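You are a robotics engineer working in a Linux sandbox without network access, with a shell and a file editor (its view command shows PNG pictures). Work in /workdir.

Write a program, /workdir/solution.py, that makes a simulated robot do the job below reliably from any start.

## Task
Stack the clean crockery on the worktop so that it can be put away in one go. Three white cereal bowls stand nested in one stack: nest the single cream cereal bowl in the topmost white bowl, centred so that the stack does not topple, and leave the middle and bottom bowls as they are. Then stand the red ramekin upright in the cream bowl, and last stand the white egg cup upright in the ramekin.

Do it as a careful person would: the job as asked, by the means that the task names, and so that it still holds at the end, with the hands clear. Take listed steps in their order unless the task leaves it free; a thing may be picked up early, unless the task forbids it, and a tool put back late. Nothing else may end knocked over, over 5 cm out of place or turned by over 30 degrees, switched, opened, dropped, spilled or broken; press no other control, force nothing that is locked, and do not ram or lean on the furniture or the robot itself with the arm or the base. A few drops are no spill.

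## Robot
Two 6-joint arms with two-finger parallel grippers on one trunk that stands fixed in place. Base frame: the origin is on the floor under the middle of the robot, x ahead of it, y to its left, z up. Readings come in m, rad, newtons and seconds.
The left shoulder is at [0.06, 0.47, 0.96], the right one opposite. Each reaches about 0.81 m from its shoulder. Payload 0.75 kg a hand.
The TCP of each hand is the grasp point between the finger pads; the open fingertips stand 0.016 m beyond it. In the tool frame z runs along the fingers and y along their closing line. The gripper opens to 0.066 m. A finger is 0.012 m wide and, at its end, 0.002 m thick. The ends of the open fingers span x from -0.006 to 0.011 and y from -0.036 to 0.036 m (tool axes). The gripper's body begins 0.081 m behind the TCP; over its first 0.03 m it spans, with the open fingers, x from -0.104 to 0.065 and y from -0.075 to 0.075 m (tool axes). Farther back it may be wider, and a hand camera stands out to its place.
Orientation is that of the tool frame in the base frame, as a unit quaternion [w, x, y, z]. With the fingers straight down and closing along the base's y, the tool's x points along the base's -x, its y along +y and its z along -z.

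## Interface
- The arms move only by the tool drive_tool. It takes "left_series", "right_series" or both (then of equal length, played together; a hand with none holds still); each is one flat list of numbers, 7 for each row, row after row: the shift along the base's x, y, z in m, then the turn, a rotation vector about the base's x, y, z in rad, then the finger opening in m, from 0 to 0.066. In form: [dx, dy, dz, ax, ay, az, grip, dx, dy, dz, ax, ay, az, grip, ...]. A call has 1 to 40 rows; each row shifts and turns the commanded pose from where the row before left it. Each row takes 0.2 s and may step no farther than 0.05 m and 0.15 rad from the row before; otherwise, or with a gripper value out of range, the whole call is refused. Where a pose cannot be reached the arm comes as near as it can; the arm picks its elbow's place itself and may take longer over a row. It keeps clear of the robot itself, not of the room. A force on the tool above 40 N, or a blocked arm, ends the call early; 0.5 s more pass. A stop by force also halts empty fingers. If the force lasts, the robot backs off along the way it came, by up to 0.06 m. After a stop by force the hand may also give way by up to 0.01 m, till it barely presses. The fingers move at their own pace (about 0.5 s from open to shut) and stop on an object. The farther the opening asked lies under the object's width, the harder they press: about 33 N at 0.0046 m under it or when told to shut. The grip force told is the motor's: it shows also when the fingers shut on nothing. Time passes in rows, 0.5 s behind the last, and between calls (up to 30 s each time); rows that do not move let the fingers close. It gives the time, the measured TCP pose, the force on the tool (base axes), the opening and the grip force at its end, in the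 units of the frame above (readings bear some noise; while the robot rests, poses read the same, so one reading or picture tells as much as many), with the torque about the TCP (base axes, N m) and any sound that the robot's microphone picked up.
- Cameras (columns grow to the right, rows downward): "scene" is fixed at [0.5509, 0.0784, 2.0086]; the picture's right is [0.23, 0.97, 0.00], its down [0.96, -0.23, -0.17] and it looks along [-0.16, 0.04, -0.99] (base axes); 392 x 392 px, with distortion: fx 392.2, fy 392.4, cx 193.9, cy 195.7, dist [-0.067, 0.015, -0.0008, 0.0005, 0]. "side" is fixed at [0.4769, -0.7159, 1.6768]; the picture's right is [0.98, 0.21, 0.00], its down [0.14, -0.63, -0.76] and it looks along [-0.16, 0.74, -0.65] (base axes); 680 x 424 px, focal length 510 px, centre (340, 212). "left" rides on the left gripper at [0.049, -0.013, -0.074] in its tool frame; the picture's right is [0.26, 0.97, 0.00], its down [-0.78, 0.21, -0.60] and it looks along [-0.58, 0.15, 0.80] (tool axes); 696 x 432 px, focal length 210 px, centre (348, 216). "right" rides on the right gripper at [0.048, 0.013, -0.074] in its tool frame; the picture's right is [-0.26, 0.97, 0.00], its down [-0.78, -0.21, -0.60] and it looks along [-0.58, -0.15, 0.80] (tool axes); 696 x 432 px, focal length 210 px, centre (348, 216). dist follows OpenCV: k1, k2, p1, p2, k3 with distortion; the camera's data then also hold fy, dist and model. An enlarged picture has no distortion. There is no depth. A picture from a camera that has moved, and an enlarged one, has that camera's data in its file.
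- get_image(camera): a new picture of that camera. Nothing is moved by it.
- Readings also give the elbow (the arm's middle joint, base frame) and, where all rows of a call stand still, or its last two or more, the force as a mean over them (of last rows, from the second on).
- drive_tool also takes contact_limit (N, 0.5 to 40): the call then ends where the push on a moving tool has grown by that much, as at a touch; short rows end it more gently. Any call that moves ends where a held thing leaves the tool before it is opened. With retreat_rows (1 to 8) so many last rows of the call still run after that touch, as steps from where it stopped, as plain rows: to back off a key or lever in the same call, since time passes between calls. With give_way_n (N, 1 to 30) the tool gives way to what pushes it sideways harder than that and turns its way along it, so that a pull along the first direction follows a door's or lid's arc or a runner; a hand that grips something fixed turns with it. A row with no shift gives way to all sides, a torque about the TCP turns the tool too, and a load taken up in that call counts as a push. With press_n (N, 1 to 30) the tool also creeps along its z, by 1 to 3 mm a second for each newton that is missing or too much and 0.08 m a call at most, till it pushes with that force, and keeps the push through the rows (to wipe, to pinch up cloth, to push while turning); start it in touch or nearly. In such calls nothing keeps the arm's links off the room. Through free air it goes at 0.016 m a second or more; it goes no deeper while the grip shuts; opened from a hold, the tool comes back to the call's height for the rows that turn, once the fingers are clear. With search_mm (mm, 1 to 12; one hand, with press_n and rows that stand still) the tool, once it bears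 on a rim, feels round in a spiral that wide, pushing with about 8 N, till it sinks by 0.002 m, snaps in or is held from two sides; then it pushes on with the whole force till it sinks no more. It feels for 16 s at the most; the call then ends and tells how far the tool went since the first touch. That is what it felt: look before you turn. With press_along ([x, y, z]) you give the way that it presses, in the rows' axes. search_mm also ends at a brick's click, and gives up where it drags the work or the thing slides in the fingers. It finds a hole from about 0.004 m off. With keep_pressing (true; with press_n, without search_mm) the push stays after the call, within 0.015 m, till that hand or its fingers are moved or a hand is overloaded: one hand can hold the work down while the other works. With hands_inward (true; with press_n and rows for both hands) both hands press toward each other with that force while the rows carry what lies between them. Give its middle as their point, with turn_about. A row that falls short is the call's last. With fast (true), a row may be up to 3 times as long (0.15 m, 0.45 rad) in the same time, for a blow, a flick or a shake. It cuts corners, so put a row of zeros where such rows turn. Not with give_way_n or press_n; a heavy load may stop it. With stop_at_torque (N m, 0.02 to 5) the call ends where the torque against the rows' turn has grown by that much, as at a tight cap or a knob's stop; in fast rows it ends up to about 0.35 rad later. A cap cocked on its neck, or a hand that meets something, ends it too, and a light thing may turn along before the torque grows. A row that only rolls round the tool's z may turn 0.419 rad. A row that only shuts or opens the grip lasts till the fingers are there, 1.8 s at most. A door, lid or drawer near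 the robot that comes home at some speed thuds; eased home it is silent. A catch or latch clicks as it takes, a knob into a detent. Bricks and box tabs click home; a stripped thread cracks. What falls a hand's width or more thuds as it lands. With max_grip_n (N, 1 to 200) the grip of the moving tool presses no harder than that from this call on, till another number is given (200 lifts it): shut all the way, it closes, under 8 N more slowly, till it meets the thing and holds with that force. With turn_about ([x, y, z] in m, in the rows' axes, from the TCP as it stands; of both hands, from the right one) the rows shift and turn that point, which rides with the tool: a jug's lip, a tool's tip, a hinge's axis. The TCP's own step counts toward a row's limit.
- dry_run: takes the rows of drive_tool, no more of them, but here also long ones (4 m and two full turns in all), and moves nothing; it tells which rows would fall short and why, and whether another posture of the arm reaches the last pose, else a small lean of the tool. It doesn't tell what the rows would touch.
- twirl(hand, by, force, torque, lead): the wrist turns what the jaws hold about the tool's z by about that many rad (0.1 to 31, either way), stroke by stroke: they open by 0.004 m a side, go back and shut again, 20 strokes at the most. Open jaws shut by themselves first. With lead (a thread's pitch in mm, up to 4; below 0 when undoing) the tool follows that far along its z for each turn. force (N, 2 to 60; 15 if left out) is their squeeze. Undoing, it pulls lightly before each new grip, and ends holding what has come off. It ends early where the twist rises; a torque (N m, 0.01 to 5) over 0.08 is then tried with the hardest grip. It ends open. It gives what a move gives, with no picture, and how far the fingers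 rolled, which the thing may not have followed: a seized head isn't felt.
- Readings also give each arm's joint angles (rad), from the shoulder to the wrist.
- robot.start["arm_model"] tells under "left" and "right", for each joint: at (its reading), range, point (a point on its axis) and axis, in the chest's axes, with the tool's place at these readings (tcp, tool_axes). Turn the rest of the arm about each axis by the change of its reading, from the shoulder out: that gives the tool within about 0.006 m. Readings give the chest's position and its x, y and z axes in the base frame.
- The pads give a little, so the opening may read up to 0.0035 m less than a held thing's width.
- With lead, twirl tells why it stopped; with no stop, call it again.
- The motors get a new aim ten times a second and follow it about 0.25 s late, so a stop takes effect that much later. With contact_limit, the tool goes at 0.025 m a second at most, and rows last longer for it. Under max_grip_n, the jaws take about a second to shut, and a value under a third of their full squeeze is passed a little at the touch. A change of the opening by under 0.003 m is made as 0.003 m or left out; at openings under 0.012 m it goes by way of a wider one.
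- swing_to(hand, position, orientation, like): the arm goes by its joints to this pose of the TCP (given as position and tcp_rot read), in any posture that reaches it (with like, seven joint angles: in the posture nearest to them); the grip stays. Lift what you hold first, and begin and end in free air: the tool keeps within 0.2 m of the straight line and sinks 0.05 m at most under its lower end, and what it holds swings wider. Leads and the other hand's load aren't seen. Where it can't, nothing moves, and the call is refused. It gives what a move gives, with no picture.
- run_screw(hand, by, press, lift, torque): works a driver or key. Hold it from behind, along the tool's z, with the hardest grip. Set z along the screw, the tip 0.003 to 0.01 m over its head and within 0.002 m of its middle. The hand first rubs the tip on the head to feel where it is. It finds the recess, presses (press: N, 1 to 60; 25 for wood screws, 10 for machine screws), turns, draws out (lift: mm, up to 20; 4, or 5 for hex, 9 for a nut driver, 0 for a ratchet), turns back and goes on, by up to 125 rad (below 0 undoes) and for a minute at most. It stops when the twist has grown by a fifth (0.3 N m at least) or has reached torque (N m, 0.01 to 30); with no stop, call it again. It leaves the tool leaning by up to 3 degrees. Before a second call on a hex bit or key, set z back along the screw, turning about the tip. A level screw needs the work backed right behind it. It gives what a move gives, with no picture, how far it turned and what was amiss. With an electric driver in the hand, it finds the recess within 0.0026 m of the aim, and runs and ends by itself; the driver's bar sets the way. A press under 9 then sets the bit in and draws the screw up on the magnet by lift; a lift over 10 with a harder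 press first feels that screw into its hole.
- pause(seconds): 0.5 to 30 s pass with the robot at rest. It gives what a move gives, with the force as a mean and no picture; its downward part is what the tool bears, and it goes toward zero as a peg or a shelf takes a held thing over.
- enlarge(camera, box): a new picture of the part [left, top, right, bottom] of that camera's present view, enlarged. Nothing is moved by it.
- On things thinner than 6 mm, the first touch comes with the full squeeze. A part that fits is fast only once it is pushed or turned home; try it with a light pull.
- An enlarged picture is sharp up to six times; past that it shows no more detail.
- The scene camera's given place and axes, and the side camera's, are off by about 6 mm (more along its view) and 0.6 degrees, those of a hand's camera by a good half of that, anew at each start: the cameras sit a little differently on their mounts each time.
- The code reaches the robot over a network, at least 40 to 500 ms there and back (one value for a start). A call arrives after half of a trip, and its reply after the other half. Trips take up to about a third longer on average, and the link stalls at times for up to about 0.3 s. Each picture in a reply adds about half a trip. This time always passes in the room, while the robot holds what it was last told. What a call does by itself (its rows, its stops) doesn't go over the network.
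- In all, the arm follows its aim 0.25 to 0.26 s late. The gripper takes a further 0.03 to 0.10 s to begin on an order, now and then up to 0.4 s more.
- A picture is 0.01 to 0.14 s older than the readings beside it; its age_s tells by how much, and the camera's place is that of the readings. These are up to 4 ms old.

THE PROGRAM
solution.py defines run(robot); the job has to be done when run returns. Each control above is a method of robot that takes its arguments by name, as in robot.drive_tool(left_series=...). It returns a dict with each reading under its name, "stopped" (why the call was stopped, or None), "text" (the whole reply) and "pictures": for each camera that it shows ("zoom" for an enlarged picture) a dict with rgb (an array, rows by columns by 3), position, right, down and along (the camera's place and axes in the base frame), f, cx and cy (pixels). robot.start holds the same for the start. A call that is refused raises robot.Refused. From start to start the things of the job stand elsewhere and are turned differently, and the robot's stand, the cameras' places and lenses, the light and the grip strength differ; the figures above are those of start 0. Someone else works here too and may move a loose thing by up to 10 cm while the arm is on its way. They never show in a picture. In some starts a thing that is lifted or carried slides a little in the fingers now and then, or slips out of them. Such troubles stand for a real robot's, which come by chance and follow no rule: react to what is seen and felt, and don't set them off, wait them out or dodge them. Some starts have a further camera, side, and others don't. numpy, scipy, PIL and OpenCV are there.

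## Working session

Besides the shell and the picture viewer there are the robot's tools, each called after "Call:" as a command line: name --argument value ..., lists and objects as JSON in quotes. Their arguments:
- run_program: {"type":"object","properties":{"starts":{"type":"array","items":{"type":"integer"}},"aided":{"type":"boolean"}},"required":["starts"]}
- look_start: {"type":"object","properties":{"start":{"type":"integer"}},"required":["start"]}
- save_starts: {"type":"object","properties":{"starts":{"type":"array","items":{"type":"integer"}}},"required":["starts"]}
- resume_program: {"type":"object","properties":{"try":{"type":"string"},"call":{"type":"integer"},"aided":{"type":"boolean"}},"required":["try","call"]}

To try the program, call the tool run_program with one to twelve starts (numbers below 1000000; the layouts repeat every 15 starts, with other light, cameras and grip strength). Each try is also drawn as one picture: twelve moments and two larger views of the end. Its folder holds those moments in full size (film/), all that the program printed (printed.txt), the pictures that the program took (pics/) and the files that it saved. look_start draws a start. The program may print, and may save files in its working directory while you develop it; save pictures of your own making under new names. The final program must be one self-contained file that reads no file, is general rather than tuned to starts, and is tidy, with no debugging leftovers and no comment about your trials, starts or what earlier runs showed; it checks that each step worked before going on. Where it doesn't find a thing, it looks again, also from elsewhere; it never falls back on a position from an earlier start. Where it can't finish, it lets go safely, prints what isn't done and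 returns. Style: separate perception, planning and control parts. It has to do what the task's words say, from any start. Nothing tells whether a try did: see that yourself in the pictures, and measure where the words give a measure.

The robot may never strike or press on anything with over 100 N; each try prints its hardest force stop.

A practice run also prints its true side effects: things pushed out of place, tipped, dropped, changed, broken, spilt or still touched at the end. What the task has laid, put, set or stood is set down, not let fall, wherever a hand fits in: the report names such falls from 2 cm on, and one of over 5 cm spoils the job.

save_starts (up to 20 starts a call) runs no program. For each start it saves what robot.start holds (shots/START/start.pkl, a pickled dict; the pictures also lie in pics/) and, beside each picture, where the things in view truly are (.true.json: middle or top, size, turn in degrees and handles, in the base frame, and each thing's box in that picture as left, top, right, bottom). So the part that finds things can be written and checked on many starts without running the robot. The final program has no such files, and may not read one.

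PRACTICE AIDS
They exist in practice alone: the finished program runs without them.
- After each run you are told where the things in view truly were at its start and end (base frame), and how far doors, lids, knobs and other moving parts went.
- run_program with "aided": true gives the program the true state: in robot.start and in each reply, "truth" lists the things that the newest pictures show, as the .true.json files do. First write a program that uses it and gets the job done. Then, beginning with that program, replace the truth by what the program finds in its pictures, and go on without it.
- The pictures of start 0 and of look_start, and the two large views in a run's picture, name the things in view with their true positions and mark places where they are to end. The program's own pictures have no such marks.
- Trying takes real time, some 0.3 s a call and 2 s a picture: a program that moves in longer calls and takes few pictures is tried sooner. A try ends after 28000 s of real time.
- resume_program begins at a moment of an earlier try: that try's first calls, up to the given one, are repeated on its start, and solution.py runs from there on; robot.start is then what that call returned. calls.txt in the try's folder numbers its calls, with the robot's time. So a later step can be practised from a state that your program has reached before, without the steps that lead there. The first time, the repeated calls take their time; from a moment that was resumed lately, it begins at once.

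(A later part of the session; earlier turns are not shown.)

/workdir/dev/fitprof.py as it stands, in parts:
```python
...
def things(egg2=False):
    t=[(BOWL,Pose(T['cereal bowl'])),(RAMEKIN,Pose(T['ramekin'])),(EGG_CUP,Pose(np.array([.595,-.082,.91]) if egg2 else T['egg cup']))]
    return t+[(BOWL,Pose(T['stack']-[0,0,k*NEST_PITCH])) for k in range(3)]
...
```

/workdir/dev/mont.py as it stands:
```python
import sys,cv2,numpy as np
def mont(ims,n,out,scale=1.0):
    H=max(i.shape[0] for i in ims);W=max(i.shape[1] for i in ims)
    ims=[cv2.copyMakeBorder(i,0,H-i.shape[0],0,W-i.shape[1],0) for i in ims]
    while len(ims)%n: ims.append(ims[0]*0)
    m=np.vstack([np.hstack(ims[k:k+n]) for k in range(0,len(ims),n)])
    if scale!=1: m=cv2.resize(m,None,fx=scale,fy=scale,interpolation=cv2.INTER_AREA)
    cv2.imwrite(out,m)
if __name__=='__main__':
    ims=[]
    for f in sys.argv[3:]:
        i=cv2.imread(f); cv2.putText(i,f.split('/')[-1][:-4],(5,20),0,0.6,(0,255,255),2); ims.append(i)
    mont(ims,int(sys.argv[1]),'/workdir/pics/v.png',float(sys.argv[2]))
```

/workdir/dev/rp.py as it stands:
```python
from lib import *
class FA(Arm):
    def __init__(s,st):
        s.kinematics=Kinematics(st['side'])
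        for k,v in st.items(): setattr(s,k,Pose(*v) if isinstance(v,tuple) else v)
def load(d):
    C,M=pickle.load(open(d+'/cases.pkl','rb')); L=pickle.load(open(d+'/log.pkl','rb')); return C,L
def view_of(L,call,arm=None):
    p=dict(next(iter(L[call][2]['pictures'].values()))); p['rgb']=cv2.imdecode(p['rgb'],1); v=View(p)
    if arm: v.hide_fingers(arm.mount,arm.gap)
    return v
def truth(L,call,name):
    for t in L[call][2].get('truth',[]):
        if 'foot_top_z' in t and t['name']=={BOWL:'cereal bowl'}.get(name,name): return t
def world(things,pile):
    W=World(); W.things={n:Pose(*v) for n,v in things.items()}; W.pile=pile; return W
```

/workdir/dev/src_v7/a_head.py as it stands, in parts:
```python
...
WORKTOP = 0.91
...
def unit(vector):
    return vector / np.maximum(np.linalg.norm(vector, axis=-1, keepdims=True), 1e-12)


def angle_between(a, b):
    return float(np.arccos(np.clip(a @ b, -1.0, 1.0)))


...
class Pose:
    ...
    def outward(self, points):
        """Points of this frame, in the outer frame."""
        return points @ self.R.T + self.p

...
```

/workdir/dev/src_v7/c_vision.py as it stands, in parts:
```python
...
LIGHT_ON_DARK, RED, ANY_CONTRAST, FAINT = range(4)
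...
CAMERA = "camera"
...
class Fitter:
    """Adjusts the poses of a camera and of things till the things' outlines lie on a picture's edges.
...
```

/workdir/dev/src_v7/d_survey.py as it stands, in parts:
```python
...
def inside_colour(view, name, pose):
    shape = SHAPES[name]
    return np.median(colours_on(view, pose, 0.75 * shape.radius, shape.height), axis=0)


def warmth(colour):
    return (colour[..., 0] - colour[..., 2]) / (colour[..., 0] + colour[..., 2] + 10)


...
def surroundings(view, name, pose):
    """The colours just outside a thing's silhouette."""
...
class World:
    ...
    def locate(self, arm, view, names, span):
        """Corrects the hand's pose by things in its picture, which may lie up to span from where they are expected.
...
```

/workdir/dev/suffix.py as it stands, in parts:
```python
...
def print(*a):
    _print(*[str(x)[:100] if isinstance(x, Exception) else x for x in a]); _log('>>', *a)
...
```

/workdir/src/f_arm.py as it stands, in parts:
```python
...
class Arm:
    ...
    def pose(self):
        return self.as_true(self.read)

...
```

```bash
cd /workdir; cat > dev/t51.py <<'E'
from rp import *
R=[]
for d in sorted(glob.glob('../runs/0[12][0-9]_*')):
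    try: C,L=load(d)
    except Exception: continue
    row=[]
    try:
      for c in C:
        if c[0]=='locate' and c[6][0]==[BOWL] and len(row)==0:
            arm=FA(c[3]); v=view_of(L,c[2],arm); W=world(c[4],c[5])
            if W.locate(arm,v,*c[6]):
                v.pose=arm.pose@arm.mount
                row=[warmth(inside_colour(v,BOWL,W.things[BOWL])),warmth(np.median(surroundings(v,BOWL,W.things[BOWL]),axis=0))]
                s=[x for x in C if x[0]=='survey'][0]; sv=view_of(L,s[2])
                row+=[warmth(inside_colour(sv,BOWL,W.things[BOWL])),warmth(inside_colour(sv,STACK,W.things[STACK])),warmth(np.median(surroundings(sv,BOWL,W.things[BOWL]),axis=0))]
                R.append(row); break
    except Exception as e: pass
R=np.array(R); np.set_printoptions(precision=2)
print(len(R)); print(np.percentile(R,[0,5,50,95,100],axis=0)); print(np.percentile(np.c_[R[:,0]-R[:,1],R[:,2]-R[:,4],R[:,2]-R[:,3],R[:,0]-R[:,2]],[0,5,50,95,100],axis=0))
E
cd dev; python3 t51.py; cd ..; cat runs/02[1-4]_*/dev.txt | grep -a "measure" | grep -a -v "False" | awk '{split($5,a,"/"); if ($4=="egg") split($6,a,"/"); print $4, a[1]}' | sort | awk '{n[$1]++; v[$1,n[$1]]=$2} END{for(k in n) print k,n[k],v[k,1],v[k,2],v[k,3],v[k,4],v[k,5],v[k,6],v[k,int(n[k]/10)],v[k,int(n[k]/2)]}'
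```

```text
82
[[0.09 0.08 0.1  0.04 0.07]
 [0.14 0.11 0.15 0.05 0.1 ]
 [0.19 0.15 0.19 0.09 0.14]
 [0.24 0.2  0.24 0.14 0.19]
 [0.28 0.22 0.31 0.2  0.22]]
[[-0.06 -0.01  0.   -0.12]
 [-0.    0.01  0.08 -0.06]
 [ 0.03  0.05  0.09  0.01]
 [ 0.08  0.09  0.12  0.07]
 [ 0.12  0.12  0.14  0.09]]
ramek 70 0.62 0.67 0.68 0.69 0.70 0.71 0.73 0.82
rows 8 10 10 10 10 16 17  10
cream 74 0.54 0.58 0.63 0.90 0.92 0.93 0.94 0.98
egg 69 0.81 0.82 0.84 0.85 0.87 0.87 0.87 0.97
arm: 8 stopped stopped stopped stopped stopped stopped  stopped
```

```bash
cd /workdir; cat runs/024_start134/printed.txt; cut -c1-210 runs/024_start134/dev.txt | head -90
```

```text
t29 PICK cream bowl left cost 4.4 depth 18 skew -30
Setback: the cream bowl doesn't sit in the hand as it should
t110 PICK cream bowl left cost 4.4 depth 18 skew -30
Setback: the cream bowl is no longer before the fingers
t143 PICK cream bowl right cost 4.0 depth 18 skew -0
t156 slid [-0.   2.2  2. ] [-15.   -0.1  -0.1] depth 13.0
t164 slid [-0.2 -0.4 -2.1] [14.3 -0.2 -0.3] depth 15.1
t221 PICK ramekin right cost 3.4 depth 22 skew 0
t280 PICK egg cup right cost 1.2 depth 20 skew -35
Done: all is stacked.
end t327 calls 161 pictures 63 cpu 97
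   #1 t4 l rows 7 want [-14.   70.4  10.8] miss [-0.6 -0.5  0.3]  [ 285.9  539.6 1169.7] gap 65.9 f 0 F [11.  2. 12.]  
   #2 t8 r rows 15 want [  42.3 -383.5  -45. ] miss [ 1.  -3.9 -1.4]  [ 287.5 -544.  1168. ] gap 65.9 f 0 F [10. -1. 12.]  
P1 survey missing [] {'white': [353.0, -127.0, 0], 'cream': [510.0, 140.0, 0], 'ramek': [395.0, -264.0, 0], 'egg c': [572.0, -257.0, 0]} ['TRUE [512. 136. 944.] tilt 0', 'TRUE [ 394. -265.  933.] tilt 0', 'TRUE
   #4 t27 l rows 32 want [ 201.7 -319.8 -115.1] miss [-1.2  2.7 -7.8]  [ 486.4  222.5 1046.8] gap 34.0 f 0 F [ 7. -4.  5.]  
   #5 t29 l rows 4 want [ 1.2 -2.7  7.8] miss [ 0.3 -1.4  3.1]  [ 487.9  218.4 1057.7] gap 34.0 f 0 F [ 7. -4. -2.]  
P2 locate True cream 0.97/121 fits 1 offset [-4.   1.5 -3.4] change [-4.   1.5 -3.4] twist [ 4.2  1.1 -0.3] 
>> t29 PICK cream bowl left cost 4.4 depth 18 skew -30
   #7 t31 l rows 7 want [  4.1   0.4 -44.8] miss [-0.5 -0.2  3.5]  [ 491.1  218.1 1016.5] gap 34.0 f 0 F [-0. -2.  6.]  
   #8 t32 l rows 3 want [ 0.5  0.2 -3.5] miss [-0.1 -0.6  0.7]  [ 491.5  217.7 1013.7] gap 34.0 f 0 F [ 1. -1.  7.]  
P3 locate True cream 0.99/161 fits 1 offset [-5.9 -0.1 -3.3] change [-1.9 -1.6  0.1] twist [ 4.4  1.  -0.4] 
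   #10 t34 l rows 3 want [ 2.3  2.6 -1. ] miss [ 0.6  0.7 -2. ]  [ 494.1  220.6 1010.9] gap 34.0 f 0 F [-11.   8.  -4.]  
   #11 t35 l rows 3 want [-0.6 -0.7  2. ] miss [ 0.4  0.6 -2. ]  [ 493.9  220.5 1010.9] gap 34.0 f 0 F [-0. -0. -8.]  
   #12 t36 l rows 3 want [-0.4 -0.6  2. ] miss [-0.7  0.1 -1.1]  [ 492.8  220.  1011.8] gap 34.0 f 0 F [ 6. -3. -5.]  
P4 locate True cream 0.99/148 fits 1 offset [-6.3 -0.1 -3.4] change [-0.5 -0.  -0.1] twist [ 4.5  1.  -0.4] 
   #14 t39 l rows 10 want [  3.1  -9.7 -37.6] miss [-0.8  0.   5.2]  [494.9 210.  979.5] gap 34.0 f 0 F [1. 0. 7.]  
   #15 t40 l rows 3 want [ 0.8 -0.  -5.2] miss [-0.6 -1.9 -0.4]  [495.1 208.1 973.9] gap 34.0 f 0 F [ 1. -1.  6.]  
   #16 t41 l rows 3 want [0.6 1.9 0.4] miss [ 0.9  0.4 -0.7]  [496.6 210.4 973.6] gap 34.0 f 0 F [-12.   9.  -3.]  
P5 locate True cream 0.98/184 fits 1 offset [-6.4 -0.5 -2.9] change [-0.  -0.4  0.5] twist [ 4.6  0.9 -0.4] 
   #18 t42 l rows 3 d [0. 0. 0.] [0. 0. 0.] g0 -> [496.8 209.7 973.8] gap 4.2 f 32 F [-7.  4.  2.]  
P6 grip True cream 0.98/123 fits 1 centre [510.2 140.7 943.8] tilt 0.1 slid [ 0.  -1.3  0.4] [ 0.2 -0.  -0.2] depth 17.4 TRUE [512. 136. 944.] tilt 0
   #20 t45 l rows 10 want [ 0.   0.1 40. ] miss [  0.6   2.6 -13.6]  [ 497.1  211.8 1000.6] gap 4.2 f 31 F [  2.  -2. -13.]  
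   #21 t47 l rows 6 want [-0.6 -2.6 13.6] miss [ 0.4 -0.7  1.1]  [ 496.9  208.5 1015.3] gap 4.2 f 31 F [10. -5. -6.]  
P7 grip True cream 0.99/121 fits 1 centre [509.7 140.6 981.6] tilt 2.7 slid [-0.3 -0.3 -0. ] [-1.3  0.2 -0.3] depth 17.2 TRUE [513. 137. 982.] tilt 3
   #23 t50 l rows 9 want [-48.1 -84.6  -0.9] miss [-1.   2.4  5.7]  [ 447.4  125.9 1020.2] gap 4.2 f 31 F [-10.  11.  -5.]  
P8 grip True cream 0.97/122 fits 1 centre [448.5  54.1 987. ] tilt 1.3 slid [-0.9 -0.1  1.4] [1.1 0.3 0.8] depth 15.6 TRUE [451.  51. 986.] tilt 2
   #25 t54 l rows 16 want [ -83.4 -177.4  111.1] miss [ 2.2 -2.   1.9]  [ 365.8  -53.9 1133.4] gap 4.2 f 31 F [-13.  26. -19.]  
P9 grip False cream 0.50/115 fits 11 centre [448.5  54.1 987. ] tilt 1.3 slid [0. 0. 0.] [0. 0. 0.] depth 15.6 TRUE [ 360. -129. 1104.] tilt 3
>> Setback: the cream bowl doesn't sit in the hand as it should
P10 grip False cream 0.48/113 fits 11 centre [448.5  54.1 987. ] tilt 1.3 slid [0. 0. 0.] [0. 0. 0.] depth 15.6 TRUE [ 359. -130. 1104.] tilt 3
   #28 t75 l rows 18 want [ 106.6  133.2 -127.2] miss [ -6.4   5.1 -12.4]  [465.8  83.2 993.7] gap 4.2 f 31 F [ 8. -8.  1.]  
   #29 t77 l rows 7 want [ 6.4 -5.1 12.4] miss [0.5 0.9 7. ]  [ 472.7   79.  1013.1] gap 4.2 f 31 F [-12.  11.  -7.]  
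P11 grip True cream 0.99/120 fits 1 centre [474.    6.5 980.6] tilt 0.6 slid [-0.4 -0.   0.5] [0.3 0.1 0.3] depth 14.9 TRUE [476.   3. 980.] tilt 1
   #31 t79 l rows 8 want [ -0.5  -0.3 -24.5] miss [-0.3  0.3  3.9]  [471.9  78.6 992.6] gap 4.2 f 31 F [ 1. -1.  4.]  
   #32 t81 l rows 3 want [ 0.3 -0.3 -3.9] miss [-0.1  0.5 -0.8]  [472.1  78.8 987.9] gap 4.2 f 31 F [-14.  14.  -7.]  
P12 grip True cream 1.00/120 fits 1 centre [472.9   6.1 955.3] tilt 0.1 slid [-0.1 -0.   0.1] [0.  0.1 0. ] depth 14.9 TRUE [474.   3. 955.] tilt 0
   #34 t83 l rows 7 want [  0.4   0.  -15.4] miss [0.7 0.2 3.9]  [473.   78.6 976.7] gap 4.2 f 31 F [-0.  1.  6.]  
   #35 t84 l rows 3 d [0. 0. 0.] [0. 0. 0.] g14 -> [473.3  78.6 976.6] gap 14.3 f 0 F [-2.  1.  4.]  
   #36 t87 l rows 10 want [ 0.3 13.8 37.5] miss [ 1.7 -1.7 -6.1]  [ 475.3   90.7 1008. ] gap 14.3 f 0 F [ 1. -2. -8.]  
P13 locate True cream 0.99/140 fits 1 offset [-6.2  0.7 -3.7] change [ 0.1  1.2 -0.8] twist [ 4.7  1.  -0.4] 
   #38 t95 l rows 35 want [-188.5  449.9  161.4] miss [ 0.4  5.3 -1.4]  [ 286.9  545.4 1168. ] gap 14.3 f 0 F [ -7.  -1. -10.]  
P14 survey missing [] {'cream': [472.0, 7.0, 0], 'ramek': [395.0, -264.0, 0], 'egg c': [572.0, -257.0, 0]} ['TRUE [474.   2. 944.] tilt 0', 'TRUE [ 394. -265.  933.] tilt 0', 'TRUE [ 573. -260.  941.] tilt 0']
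   #40 t110 l rows 32 want [ 169.1 -459.4 -109.7] miss [-3.1 -0.4 -3. ]  [ 452.9   85.6 1055.3] gap 34.2 f 0 F [ 15. -18.   6.]  
P15 locate True cream 0.99/128 fits 1 offset [-4.9  2.  -2.9] change [1.3 1.3 0.8] twist [ 4.6  1.  -0.4] 
>> t110 PICK cream bowl left cost 4.4 depth 18 skew -30
   #42 t112 l rows 7 want [ 16.3   2.2 -42.9] miss [ 0.1 -0.   4.8]  [ 469.    87.3 1017.3] gap 34.2 f 0 F [ 2. -5.  6.]  
   #43 t113 l rows 3 want [-0.1  0.  -4.8] miss [ 0.1 -0.2  2.4]  [ 469.    87.1 1014.9] gap 34.2 f 0 F [ 2. -3.  6.]  
   #44 t114 l rows 3 want [-0.1  0.2 -2.4] miss [-0.1  1.1 -2.9]  [ 468.8   88.4 1009.6] gap 34.2 f 0 F [ 1. -1.  4.]  
   #45 t116 l rows 3 want [ 0.1 -1.1  2.9] miss [-1.2 -0.2 -2. ]  [ 467.7   87.1 1010.5] gap 34.2 f 0 F [-8. 10. -6.]  
   #46 t117 l rows 3 want [1.2 0.2 2. ] miss [-1. -0. -1.]  [ 467.9   87.3 1011.5] gap 34.2 f 0 F [-10.   9.  -6.]  
P16 locate False cream 0.15/154 fits 5 offset [-4.9  2.  -2.9] change [0. 0. 0.] twist [ 4.6  1.  -0.4] TRUE [392.  46. 944.] tilt 0
>> Setback: the cream bowl is no longer before the fingers
   #48 t120 l rows 10 want [-0.  10.2 38.7] miss [ 2.3 -0.1 -1.6]  [ 470.    96.8 1048.8] gap 34.2 f 0 F [ 1. -1. -8.]  
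   #49 t127 l rows 33 want [-183.5  443.3  120.6] miss [-1.6  3.7  0.9]  [ 284.9  543.8 1170.3] gap 34.2 f 0 F [ 6.  1. -0.]  
P17 survey missing [] {'cream': [391.0, 50.0, 0], 'ramek': [395.0, -264.0, 0], 'egg c': [572.0, -257.0, 0]} ['TRUE [392.  46. 944.] tilt 0', 'TRUE [ 394. -265.  933.] tilt 0', 'TRUE [ 573. -260.  941.] tilt 0']
   #51 t141 r rows 25 want [  23.9  568.8 -109.4] miss [-15.4   2.6   6.5]  [ 296.    27.4 1065.1] gap 34.0 f 0 F [1. 5. 7.]  
   #52 t143 r rows 7 want [15.4 -2.6 -6.5] miss [ 0.7 -0.2 -2.8]  [ 312.1   24.6 1055.8] gap 34.0 f 0 F [-12. -26. -12.]  
P18 locate True cream 0.99/150 fits 1 offset [ 2.6 -5.1 -3.4] change [ 2.6 -5.1 -3.4] twist [ 2.6 -0.6 -0.6] 
>> t143 PICK cream bowl right cost 4.0 depth 18 skew -0
   #54 t145 r rows 6 want [ -3.4   6.  -38.6] miss [0.5 0.7 3.2]  [ 309.3   30.6 1020.2] gap 34.0 f 0 F [1. 2. 6.]  
   #55 t146 r rows 3 want [-0.5 -0.7 -3.2] miss [0.5 0.5 0.2]  [ 309.3   30.4 1017.2] gap 34.0 f 0 F [3. 2. 6.]  
P19 locate True cream 0.99/162 fits 1 offset [ 2.9 -5.4 -3. ] change [ 0.3 -0.3  0.4] twist [ 2.5 -0.7 -0.6] 
   #57 t149 r rows 10 want [  8.4   4.2 -39.1] miss [-2.6  0.3 -1.5]  [315.4  34.  976.3] gap 34.0 f 0 F [2. 6. 6.]  
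   #58 t150 r rows 3 want [ 2.6 -0.3  1.5] miss [-0.2 -0.9 -1.6]  [317.8  32.8 976.2] gap 34.0 f 0 F [-10. -20.  -5.]  
   #59 t152 r rows 3 want [0.2 0.9 1.6] miss [1.1 0.6 1.3]  [319.1  34.3 979.1] gap 34.0 f 0 F [-11. -25.  -7.]  
P20 locate True cream 0.97/202 fits 1 offset [ 2.8 -4.7 -1.8] change [-0.1  0.8  1.1] twist [ 2.6 -0.5 -0.6] 
   #61 t153 r rows 3 d [0. 0. 0.] [0. 0. 0.] g0 -> [319.4  34.4 979.4] gap 3.2 f 31 F [0. 4. 7.]  
P21 grip True cream 0.97/149 fits 1 centre [390.7  49.5 944. ] tilt 0.0 slid [-0.1  0.6  0.1] [-0.   0.  -0.1] depth 15.8 TRUE [392.  46. 944.] tilt 0
   #63 t156 r rows 10 want [-0.  -0.2 39.9] miss [ 0.2  1.2 -5.2]  [ 319.8   34.5 1013.7] gap 5.3 f 29 F [-11. -24. -13.]  
P22 grip True cream 0.98/140 fits 6 centre [379.5  45.9 953.5] tilt 20.2 slid [-0.   2.2  2. ] [-15.   -0.1  -0.1] depth 13.0 TRUE [386.  45. 963.] tilt 11
   #65 t162 r rows 10 want [105.6 -32.7   6.5] miss [ -0.1   2.4 -12.3]  [ 425.4    3.4 1007.3] gap 2.9 f 31 F [16. 24.  1.]  
   #66 t164 r rows 6 want [ 0.1 -2.4 12.3] miss [-0.7 -0.5  0.7]  [ 424.8    0.5 1020.3] gap 2.9 f 31 F [16. 24.  1.]  
P23 grip True cream 0.98/142 fits 6 centre [ 489.4   42.6 1003.6] tilt 14.4 slid [-0.2 -0.4 -2.1] [14.3 -0.2 -0.3] depth 15.1 TRUE [ 495.   40. 1001.] tilt 14
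   #68 t172 r rows 17 want [-131.9 -164.8  117.7] miss [3.  0.3 5.7]  [ 296.3 -164.8 1143.5] gap 2.9 f 31 F [ 8. 13.  2.]  
P24 grip True cream 0.91/116 fits 1 centre [ 357.5 -127.3 1108.7] tilt 0.8 slid [-0.  -0.   0.2] [ 0.1  0.  -0. ] depth 14.9 TRUE [ 359. -129. 1105.] tilt 1
P24 locate True white 0.96/126 fits 1 offset [ 0.3 -2.8 -4.1] change [-2.5  1.9 -2.3] twist [ 3.   0.1 -0.6] 
   #70 t175 r rows 11 want [ -0.9  -1.6 -46. ] miss [-1.  -1.6  0.2]  [ 294.7 -168.6 1097.5] gap 2.9 f 31 F [ 9. 12.  5.]  
P25 grip True cream 0.97/112 fits 1 centre [ 352.6 -128.8 1059. ] tilt 0.4 slid [-0.  -0.   0.2] [ 0.1  0.  -0. ] depth 14.7 TRUE [ 356. -132. 1059.] tilt 0
P25 locate True white 0.97/143 fits 1 offset [ 0.6 -3.2 -3.5] change [ 0.3 -0.5  0.6] twist [ 3.1  0.3 -0.6] 
   #72 t178 r rows 8 want [  0.3   2.6 -23.4] miss [-1.6 -0.2  0.2]  [ 293.7 -166.8 1074. ] gap 2.9 f 30 F [ 9. 13.  3.]  
P26 grip True cream 0.97/107 fits 1 centre [ 351.7 -127.  1036.1] tilt 0.1 slid [-0.  -0.   0.2] [ 0.   0.1 -0. ] depth 14.6 TRUE [ 356. -130. 1035.] tilt 1
P26 locate True white 0.98/154 fits 1 offset [ 0.9 -3.3 -3. ] change [ 0.3 -0.   0.5] twist [ 3.2  0.3 -0.6] 
   #74 t180 r rows 6 want [  0.8   1.  -11.7] miss [-1.6  1.1  1. ]  [ 293.4 -165.6 1063. ] gap 2.9 f 30 F [1. 0. 4.]  
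P27 grip True cream 0.97/106 fits 1 centre [ 352.2 -126.2 1025.9] tilt 0.4 slid [ 0.  -0.   0.2] [0. 0. 0.] depth 14.4 TRUE [ 356. -129. 1025.] tilt 1
P27 locate True white 0.98/155 fits 1 offset [ 1.1 -3.4 -2.7] change [ 0.2 -0.1  0.3] twist [ 3.2  0.4 -0.6] 
   #76 t182 r rows 3 want [ 1.  -0.3 -6.1] miss [-0.9  0.7  1.9]  [ 293.8 -165.9 1058.5] gap 2.9 f 31 F [0. 1. 4.]  
P28 grip True cream 0.97/110 fits 1 centre [ 352.9 -126.3 1021.8] tilt 0.3 slid [ 0.  -0.1  0.1] [ 0. -0.  0.] depth 14.3 TRUE [ 356. -129. 1021.] tilt 1
P28 locate True white 0.98/152 fits 1 offset [ 1.1 -3.5 -2.7] change [-0.1 -0.1  0. ] twist [ 3.3  0.5 -0.6] 
   #78 t184 r rows 3 want [ 0.5  0.  -3.9] miss [-0.1  0.7  2.2]  [ 294.6 -165.9 1056.7] gap 2.9 f 31 F [-6. -5.  2.]  
P29 grip True cream 0.97/112 fits 1 centre [ 353.5 -126.6 1019.8] tilt 0.2 slid [ 0.  -0.   0.1] [0. 0. 0.] depth 14.2 TRUE [ 357. -129. 1019.] tilt 1
P29 locate True white 0.98/152 fits 1 offset [ 1.1 -3.2 -2.4] change [0.1 0.3 0.3] twist [ 3.3  0.5 -0.6] 
```

```bash
cd /workdir; P=runs/024_start134; python3 dev/mont.py 2 1.0 $P/f008_meas.jpg $P/f009_meas.jpg $P/f010_meas.jpg $P/f022_meas.jpg
```

```text
(no output)
```

View /workdir/pics/v.png

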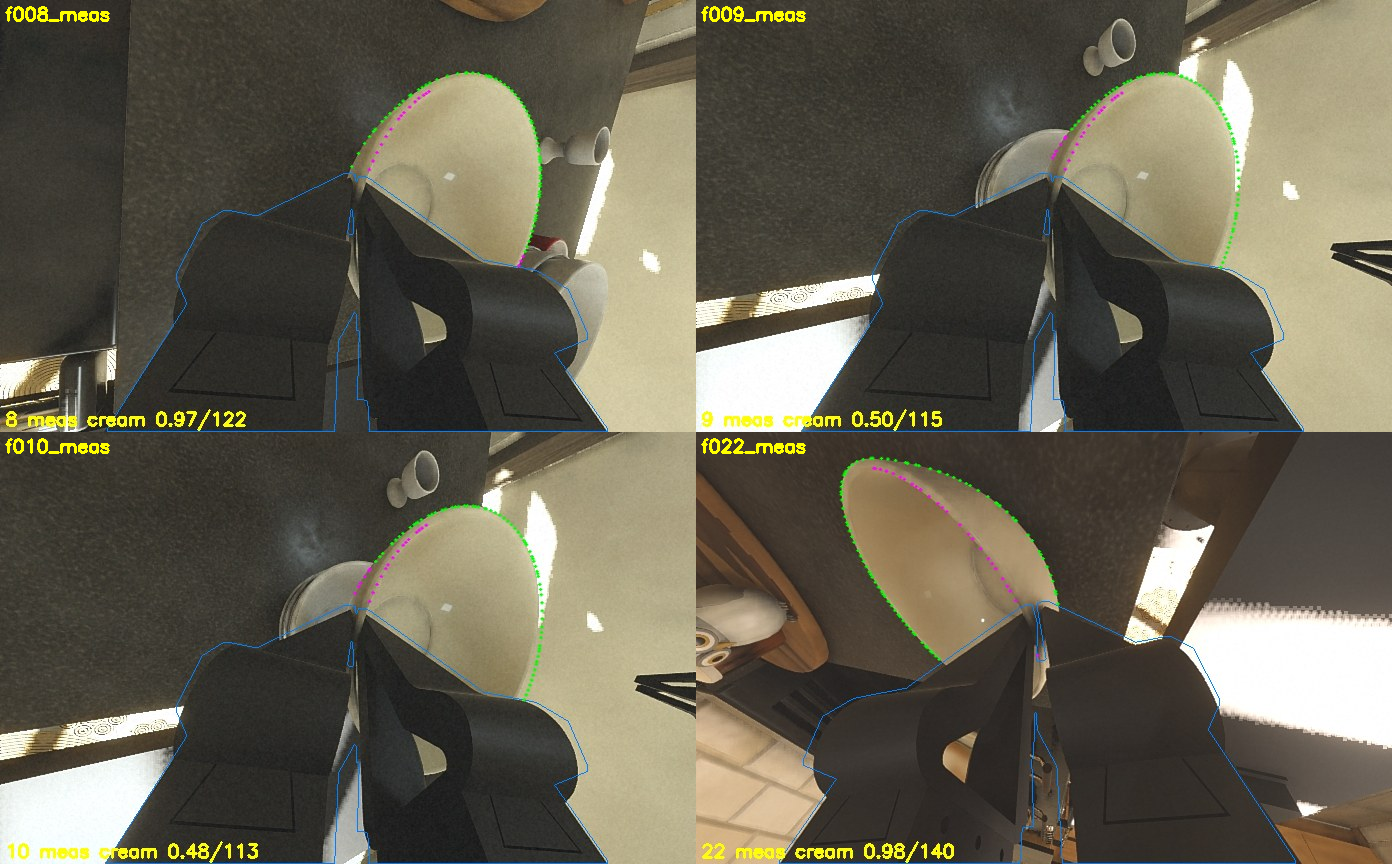

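```bash
cd /workdir; cat > dev/t52.py <<'E'
import re,glob,sys
rows=[]
for d in sorted(glob.glob('runs/0*')):
    if int(d[5:8])<int(sys.argv[1]): continue
    try: T=open(d+'/dev.txt').read().split('\n')
    except: continue
    for l in T:
        m=re.match(r'P(\d+) (grip|locate|measure) (True|False) (.*?) fits',l)
        if not m: continue
        s=re.findall(r'(\w[\w ]{4}) ([\d.]+)/(\d+)',m[4])
        q=sum(float(a)*int(b) for _,a,b in s)/(sum(int(b) for *_,b in s)+8)
        rows.append((m[2],q,d[5:],m[1],m[3],m[4]))
for k in ('grip','locate','measure'):
    r=sorted(x for x in rows if x[0]==k); print(k,len(r))
    for x in r:
        if x[1]<float(sys.argv[2]) and (x[1]>0.3): print('  %.2f'%x[1],*x[2:])
E
python3 dev/t52.py 18 0.66
```

```text
grip 1594
  0.36 018_start68 22 False ramek 0.37/190
  0.37 018_start68 23 False ramek 0.39/195
  0.41 018_start68 20 False ramek 0.43/194
  0.41 018_start68 21 False ramek 0.43/194
  0.45 024_start134 10 False cream 0.48/113
  0.47 024_start134 9 False cream 0.50/115
  0.54 019_start87 22 False ramek 0.56/185
  0.55 023_start120 51 True egg c 0.77/20
  0.55 018_start61 6 True cream 0.58/148
  0.57 023_start120 52 True egg c 0.80/20
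  0.58 023_start125 62 True egg c 0.81/20
  0.58 024_start130 48 True egg c 0.79/22
  0.58 024_start138 36 True ramek 0.60/234
  0.59 022_start123 74 True egg c 0.75/29
  0.59 022_start123 75 True egg c 0.75/30
  0.59 023_start117 44 True egg c 0.80/23
  0.60 022_start123 76 True egg c 0.76/29
  0.60 023_start121 61 True egg c 0.81/23
  0.60 022_start123 73 True egg c 0.77/29
  0.61 023_start115 14 True cream 0.65/125
  0.61 022_start123 77 True egg c 0.78/29
  0.61 023_start125 61 True egg c 0.86/20
  0.61 023_start121 62 True egg c 0.82/24
  0.62 023_start117 45 True egg c 0.83/23
  0.62 018_start68 35 True ramek 0.64/206
  0.62 018_start68 46 True egg c 0.65/148
  0.62 018_start56 26 True ramek 0.64/213
  0.62 023_start122 40 True egg c 0.80/27
  0.62 024_start138 51 True egg c 0.87/20
  0.62 021_start102 40 True egg c 0.80/28
  0.62 024_start132 39 True egg c 0.86/21
  0.62 024_start126 58 True ramek 0.65/198
  0.63 023_start125 59 True egg c 0.89/19
  0.63 018_start61 41 True egg c 0.78/33
  0.63 018_start68 36 True ramek 0.66/170
  0.63 021_start102 12 True cream 0.68/102
  0.63 021_start108 67 True egg c 0.82/27
  0.64 024_start138 49 True egg c 0.89/20
  0.64 023_start131 36 True egg c 0.79/33
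  0.64 021_start108 65 True egg c 0.82/28
  0.64 024_start138 35 True ramek 0.66/234
  0.64 018_start56 37 True egg c 0.81/30
  0.64 023_start131 39 True egg c 0.80/32
  0.64 021_start102 38 True egg c 0.83/27
  0.64 024_start138 48 True egg c 0.90/20
  0.64 023_start122 38 True egg c 0.85/25
  0.65 021_start108 64 True egg c 0.83/28
  0.65 023_start122 39 True egg c 0.85/26
  0.65 018_start65 38 True egg c 0.80/35
  0.65 024_start136 39 True egg c 0.86/25
  0.65 018_start61 44 True egg c 0.82/31
  0.65 018_start64 60 True egg c 0.81/33
  0.65 018_start65 37 True egg c 0.84/28
  0.65 021_start108 66 True egg c 0.84/28
  0.66 018_start56 39 True egg c 0.83/30
  0.66 023_start131 38 True egg c 0.82/32
  0.66 023_start125 60 True egg c 0.92/20
  0.66 024_start130 49 True egg c 0.92/20
  0.66 024_start145 36 True egg c 0.74/64
  0.66 021_start113 45 True egg c 0.73/74
  0.66 021_start106 49 True egg c 0.83/31
  0.66 021_start106 50 True egg c 0.83/31
locate 2049
  0.30 019_start86 56 False egg c 0.33/84
  0.46 023_start114 2 False cream 0.49/112
  0.47 024_start126 27 False white 0.52/80
  0.48 024_start126 29 False white 0.53/76
  0.48 024_start126 21 False white 0.54/66
  0.51 024_start126 19 False white 0.55/110
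  0.58 024_start126 13 True white 0.76/26
  0.63 019_start86 34 True white 0.70/74
  0.64 019_start86 31 True white 0.70/82
  0.64 019_start86 32 True white 0.71/78
  0.66 019_start86 33 True white 0.72/81
measure 349
  0.43 024_start126 12 False cream 0.46/118
  0.43 024_start126 26 False cream 0.46/124
  0.45 019_start86 34 True cream 0.49/102
  0.51 024_start126 11 True cream 0.54/129
  0.52 021_start107 53 False egg c 0.65/33
  0.55 024_start126 17 True cream 0.58/125
  0.55 021_start107 54 False egg c 0.73/24
  0.57 020_start101 51 False egg c 0.71/33
  0.59 024_start126 18 True cream 0.63/112
  0.60 023_start131 26 True ramek 0.62/219
  0.61 023_start122 41 True egg c 0.81/24
  0.61 020_start101 50 False egg c 0.74/38
  0.61 019_start83 42 True egg c 0.90/17
  0.63 018_start68 37 True ramek 0.65/250
  0.63 023_start128 44 True egg c 0.95/16
  0.64 018_start61 47 True egg c 1.00/14
  0.64 018_start67 47 True egg c 1.00/14
  0.64 019_start75 55 True egg c 1.00/14
  0.64 021_start105 43 True egg c 1.00/14
  0.64 023_start120 56 True egg c 1.00/14
  0.64 024_start134 63 True egg c 1.00/14
  0.64 024_start136 43 True egg c 1.00/14
  0.64 024_start138 55 True egg c 1.00/14
  0.64 024_start145 42 True egg c 1.00/14
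  0.64 023_start122 42 True egg c 0.94/17
  0.64 023_start131 27 True ramek 0.68/128
  0.64 019_start82 43 True egg c 0.91/19
  0.64 018_start57 42 True egg c 0.84/26
  0.65 024_start138 37 True ramek 0.67/242
  0.65 019_start86 35 True cream 0.72/74
  0.65 018_start64 65 True egg c 1.00/15
  0.65 019_start87 58 True egg c 1.00/15
  0.65 023_start121 66 True egg c 1.00/15
  0.65 024_start130 54 True egg c 1.00/15
  0.65 021_start108 68 True egg c 0.87/24
  0.65 024_start138 54 True egg c 0.87/24
  0.66 018_start68 38 True ramek 0.69/160
  0.66 024_start138 38 True ramek 0.69/164
  0.66 019_start86 52 True ramek 0.68/252
  0.66 020_start101 29 True ramek 0.68/252
```

```bash
cd /workdir; R=runs; python3 dev/mont.py 3 0.8 $R/018_start61/f006_meas.jpg $R/023_start115/f014_meas.jpg $R/021_start102/f012_meas.jpg $R/024_start138/f036_meas.jpg $R/018_start68/f020_meas.jpg $R/019_start87/f022_meas.jpg $R/023_start120/f051_meas.jpg $R/019_start86/f034_meas.jpg $R/023_start131/f026_meas.jpg
```

```text
(no output)
```

View /workdir/pics/v.png

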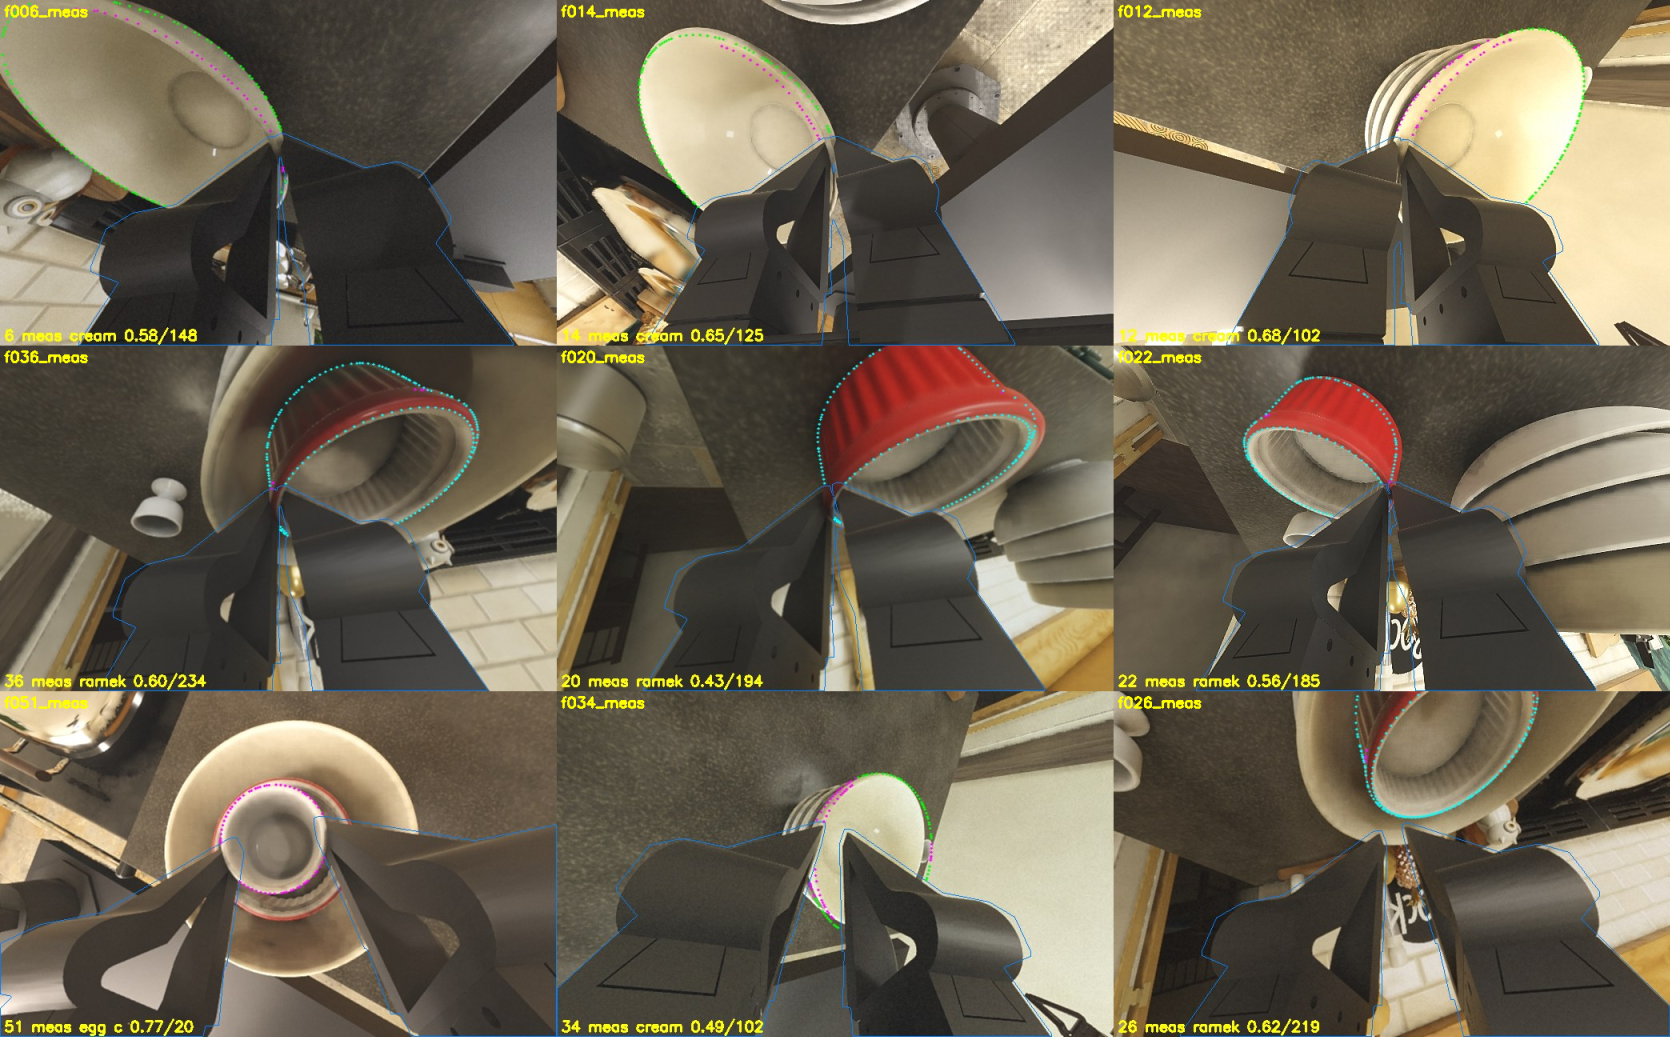

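```bash
cd /workdir; cp -r src dev/src_v8; cat > dev/t53.py <<'E'
from rp import *
import re
mode=sys.argv[1]; far=float(sys.argv[2]); sel=sys.argv[3]
old=Fitter.outline
def new(self,poses,name,pitch=4.0):
    o=old(self,poses,name,pitch)
    if mode!='old':
        P=poses[name].outward(o.points); cam=self.beliefs[CAMERA] if name==self.held else poses[CAMERA]
        s=unit(cam.p-P)
        off=(P[:,2]-WORKTOP)*np.hypot(s[:,0],s[:,1])>far*s[:,2]
        o.kinds[off&(o.kinds==LIGHT_ON_DARK)]={'faint':FAINT,'any':ANY_CONTRAST}[mode]
    return o
Fitter.outline=new
fits=[]; oj=Fitter.judge
def j(s,p,n):
    f=oj(s,p,n); fits.append(f); return f
Fitter.judge=j
out={}
dirs=['024_start134','021_start102','019_start86','024_start126','023_start115','018_start61'] if sel=='few' else [d[8:] for d in sorted(glob.glob('../runs/02[134]_*'))]
for d in dirs:
    C,L=load('../runs/'+d)
    for k,c in enumerate(C):
        if c[0]=='survey': continue
        arm=FA(c[3]); 
        if sel=='few' and not (c[0]=='grip' and arm.held==BOWL or c[0]=='measure' and c[6][0]==BOWL or c[0]=='locate' and c[6][0]==[STACK]): continue
        v=view_of(L,c[2],arm); W=world(c[4],c[5]); fits.clear()
        ok={'grip':W.measure_grip,'locate':W.locate,'measure':W.measure}[c[0]](arm,v,*c[6])
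        name=arm.held if c[0]=='grip' else c[6][0] if c[0]=='measure' else None
        res=W.things[name] if name else arm.pose
        out[d,c[1],c[0],k]=(ok,max(f.quality for f in fits),res.p,res.R,name or c[6][0])
pickle.dump(out,open(f'/tmp/o_{mode}_{far}_{sel}.pkl','wb'))
E
cat > dev/t54.py <<'E'
from lib import *
A=pickle.load(open(sys.argv[1],'rb'))
for f in sys.argv[2:]:
    B=pickle.load(open(f,'rb')); print(f); D=[]
    for k in A:
        a,b=A[k],B[k]; dp=np.linalg.norm(a[2]-b[2])*1e3; da=np.degrees(angle_between(a[3][:,2],b[3][:,2])); D.append((dp,da,b[1]-a[1]))
        if a[0]!=b[0] or dp>1.5 or da>1.0 or min(a[1],b[1])<0.66 and 'egg' not in a[4]: print('  ',*k[:3],a[4],a[0],b[0],'q %.2f -> %.2f dp %.1f da %.1f'%(a[1],b[1],dp,da))
    np.set_printoptions(precision=2); print(len(D),np.percentile(D,[5,50,95],axis=0).T)
E
cd dev; (python3 t53.py old 0 few; python3 t53.py any 0.15 few) & (python3 t53.py faint 0.15 few;  python3 t53.py faint 0.1 few); wait; python3 t54.py /tmp/o_old_0.0_few.pkl /tmp/o_any_0.15_few.pkl /tmp/o_faint_0.15_few.pkl /tmp/o_faint_0.1_few.pkl
```

```text
/tmp/o_any_0.15_few.pkl
   024_start134 8 grip cream bowl True True q 0.91 -> 0.75 dp 1.7 da 1.0
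   024_start134 9 grip cream bowl False True q 0.47 -> 0.64 dp 237.5 da 3.7
   024_start134 10 grip cream bowl False True q 0.45 -> 0.68 dp 237.6 da 3.6
   021_start102 12 grip cream bowl True True q 0.63 -> 0.69 dp 0.1 da 0.0
   019_start86 28 locate ['white bowls'] True True q 0.63 -> 0.63 dp 0.0 da 0.0
   019_start86 31 locate ['white bowls'] True True q 0.64 -> 0.64 dp 0.0 da 0.0
   019_start86 32 locate ['white bowls'] True True q 0.65 -> 0.65 dp 0.0 da 0.0
   019_start86 34 locate ['white bowls'] True True q 0.66 -> 0.66 dp 0.0 da 0.0
   019_start86 34 measure cream bowl True True q 0.45 -> 0.54 dp 2.8 da 2.1
   019_start86 35 locate ['white bowls'] True True q 0.65 -> 0.65 dp 0.0 da 0.0
   019_start86 35 measure cream bowl True True q 0.65 -> 0.60 dp 6.0 da 3.6
   024_start126 11 measure cream bowl True True q 0.51 -> 0.65 dp 9.4 da 5.4
   024_start126 12 measure cream bowl False False q 0.43 -> 0.43 dp 0.0 da 0.0
   024_start126 13 locate ['white bowls'] True False q 0.58 -> 0.27 dp 1.1 da 3.4
   024_start126 17 measure cream bowl True True q 0.55 -> 0.51 dp 3.0 da 2.8
   024_start126 18 measure cream bowl True True q 0.59 -> 0.59 dp 0.0 da 0.0
   024_start126 19 locate ['white bowls'] False False q 0.52 -> 0.52 dp 0.0 da 0.0
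   024_start126 21 locate ['white bowls'] False False q 0.48 -> 0.42 dp 0.0 da 0.0
   024_start126 26 measure cream bowl False False q 0.43 -> 0.43 dp 0.0 da 0.0
   024_start126 27 locate ['white bowls'] False False q 0.47 -> 0.43 dp 0.0 da 0.0
   024_start126 29 locate ['white bowls'] False False q 0.48 -> 0.41 dp 0.0 da 0.0
   023_start115 14 grip cream bowl True True q 0.61 -> 0.89 dp 1.8 da 1.3
   023_start115 23 locate ['white bowls'] False False q 0.00 -> 0.00 dp 0.0 da 0.0
   023_start115 25 locate ['white bowls'] True True q 0.87 -> 0.82 dp 5.7 da 0.6
   023_start115 26 locate ['white bowls'] False False q 0.00 -> 0.00 dp 0.0 da 0.0
   023_start115 34 locate ['white bowls'] True True q 0.74 -> 0.66 dp 0.4 da 0.1
   023_start115 35 locate ['white bowls'] False False q 0.00 -> 0.00 dp 0.0 da 0.0
   023_start115 38 locate ['white bowls'] False False q 0.00 -> 0.00 dp 0.0 da 0.0
   023_start115 47 locate ['white bowls'] False False q 0.00 -> 0.00 dp 0.0 da 0.0
   023_start115 50 locate ['white bowls'] False False q 0.00 -> 0.00 dp 0.0 da 0.0
171 [[ 0.    0.06  1.39]
 [ 0.    0.03  0.8 ]
 [-0.13 -0.02  0.  ]]
/tmp/o_faint_0.15_few.pkl
   024_start134 8 grip cream bowl True True q 0.91 -> 0.73 dp 3.3 da 1.8
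   024_start134 9 grip cream bowl False True q 0.47 -> 0.79 dp 237.4 da 3.8
   024_start134 10 grip cream bowl False True q 0.45 -> 0.80 dp 237.5 da 3.7
   021_start102 12 grip cream bowl True True q 0.63 -> 0.85 dp 0.0 da 0.0
   019_start86 6 grip cream bowl True True q 0.91 -> 0.71 dp 5.7 da 3.9
   019_start86 7 grip cream bowl True True q 0.91 -> 0.67 dp 9.6 da 5.3
   019_start86 28 locate ['white bowls'] True True q 0.63 -> 0.63 dp 0.0 da 0.0
   019_start86 31 locate ['white bowls'] True True q 0.64 -> 0.64 dp 0.0 da 0.0
   019_start86 32 locate ['white bowls'] True True q 0.65 -> 0.65 dp 0.0 da 0.0
   019_start86 34 locate ['white bowls'] True True q 0.66 -> 0.66 dp 0.0 da 0.0
   019_start86 34 measure cream bowl True True q 0.45 -> 0.62 dp 2.9 da 2.3
   019_start86 35 locate ['white bowls'] True True q 0.65 -> 0.65 dp 0.0 da 0.0
   019_start86 35 measure cream bowl True True q 0.65 -> 0.66 dp 0.4 da 0.3
   024_start126 11 measure cream bowl True True q 0.51 -> 0.85 dp 9.2 da 4.3
   024_start126 12 measure cream bowl False False q 0.43 -> 0.43 dp 0.0 da 0.0
   024_start126 13 locate ['white bowls'] True True q 0.58 -> 0.58 dp 0.1 da 0.0
   024_start126 17 measure cream bowl True True q 0.55 -> 0.52 dp 2.8 da 3.1
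   024_start126 18 measure cream bowl True True q 0.59 -> 0.59 dp 0.0 da 0.0
   024_start126 19 locate ['white bowls'] False True q 0.52 -> 0.64 dp 7.0 da 0.2
   024_start126 21 locate ['white bowls'] False False q 0.48 -> 0.47 dp 0.0 da 0.0
   024_start126 26 measure cream bowl False False q 0.43 -> 0.43 dp 0.0 da 0.0
   024_start126 27 locate ['white bowls'] False True q 0.47 -> 0.58 dp 15.2 da 0.2
   024_start126 29 locate ['white bowls'] False False q 0.48 -> 0.52 dp 0.0 da 0.0
   023_start115 14 grip cream bowl True True q 0.61 -> 0.61 dp 0.0 da 0.0
   023_start115 23 locate ['white bowls'] False False q 0.00 -> 0.00 dp 0.0 da 0.0
   023_start115 26 locate ['white bowls'] False False q 0.00 -> 0.00 dp 0.0 da 0.0
   023_start115 35 locate ['white bowls'] False False q 0.00 -> 0.00 dp 0.0 da 0.0
   023_start115 37 locate ['white bowls'] True True q 0.87 -> 0.87 dp 2.1 da 0.2
   023_start115 38 locate ['white bowls'] False False q 0.00 -> 0.00 dp 0.0 da 0.0
   023_start115 47 locate ['white bowls'] False False q 0.00 -> 0.00 dp 0.0 da 0.0
   023_start115 50 locate ['white bowls'] False False q 0.00 -> 0.00 dp 0.0 da 0.0
171 [[ 0.    0.01  2.84]
 [ 0.    0.    0.28]
 [-0.    0.    0.06]]
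/tmp/o_faint_0.1_few.pkl
   024_start134 8 grip cream bowl True True q 0.91 -> 0.75 dp 3.3 da 1.8
   024_start134 9 grip cream bowl False True q 0.47 -> 0.79 dp 237.4 da 3.8
   024_start134 10 grip cream bowl False True q 0.45 -> 0.80 dp 237.5 da 3.7
   021_start102 5 grip cream bowl True True q 0.94 -> 0.61 dp 8.4 da 3.7
   021_start102 12 grip cream bowl True True q 0.63 -> 0.85 dp 0.0 da 0.0
   019_start86 6 grip cream bowl True True q 0.91 -> 0.71 dp 5.7 da 3.9
   019_start86 7 grip cream bowl True True q 0.91 -> 0.67 dp 9.5 da 5.2
   019_start86 28 locate ['white bowls'] True True q 0.63 -> 0.63 dp 0.0 da 0.0
   019_start86 31 locate ['white bowls'] True True q 0.64 -> 0.64 dp 0.0 da 0.0
   019_start86 32 locate ['white bowls'] True True q 0.65 -> 0.65 dp 0.0 da 0.0
   019_start86 34 locate ['white bowls'] True True q 0.66 -> 0.66 dp 0.0 da 0.0
   019_start86 34 measure cream bowl True True q 0.45 -> 0.70 dp 2.9 da 2.3
   019_start86 35 locate ['white bowls'] True True q 0.65 -> 0.65 dp 0.0 da 0.0
   019_start86 35 measure cream bowl True True q 0.65 -> 0.70 dp 1.0 da 2.2
   024_start126 11 measure cream bowl True True q 0.51 -> 0.56 dp 14.5 da 4.2
   024_start126 12 measure cream bowl False True q 0.43 -> 0.58 dp 19.3 da 4.5
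   024_start126 13 locate ['white bowls'] True True q 0.58 -> 0.60 dp 0.0 da 0.0
   024_start126 17 measure cream bowl True True q 0.55 -> 0.58 dp 5.7 da 1.1
   024_start126 18 measure cream bowl True True q 0.59 -> 0.65 dp 14.2 da 3.2
   024_start126 19 locate ['white bowls'] False True q 0.52 -> 0.67 dp 7.0 da 0.2
   024_start126 21 locate ['white bowls'] False False q 0.48 -> 0.48 dp 0.0 da 0.0
   024_start126 26 measure cream bowl False True q 0.43 -> 0.54 dp 19.1 da 4.9
   024_start126 27 locate ['white bowls'] False False q 0.47 -> 0.57 dp 0.0 da 0.0
   024_start126 29 locate ['white bowls'] False False q 0.48 -> 0.52 dp 0.0 da 0.0
   023_start115 14 grip cream bowl True True q 0.61 -> 0.64 dp 0.1 da 0.2
   023_start115 23 locate ['white bowls'] False False q 0.00 -> 0.00 dp 0.0 da 0.0
   023_start115 26 locate ['white bowls'] False False q 0.00 -> 0.00 dp 0.0 da 0.0
   023_start115 35 locate ['white bowls'] False False q 0.00 -> 0.00 dp 0.0 da 0.0
   023_start115 37 locate ['white bowls'] True True q 0.87 -> 0.87 dp 2.0 da 0.2
   023_start115 38 locate ['white bowls'] False False q 0.00 -> 0.00 dp 0.0 da 0.0
   023_start115 47 locate ['white bowls'] False False q 0.00 -> 0.00 dp 0.0 da 0.0
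   023_start115 50 locate ['white bowls'] False False q 0.00 -> 0.00 dp 0.0 da 0.0
171 [[ 0.    0.01  6.37]
 [ 0.    0.01  2.74]
 [-0.    0.    0.08]]
```

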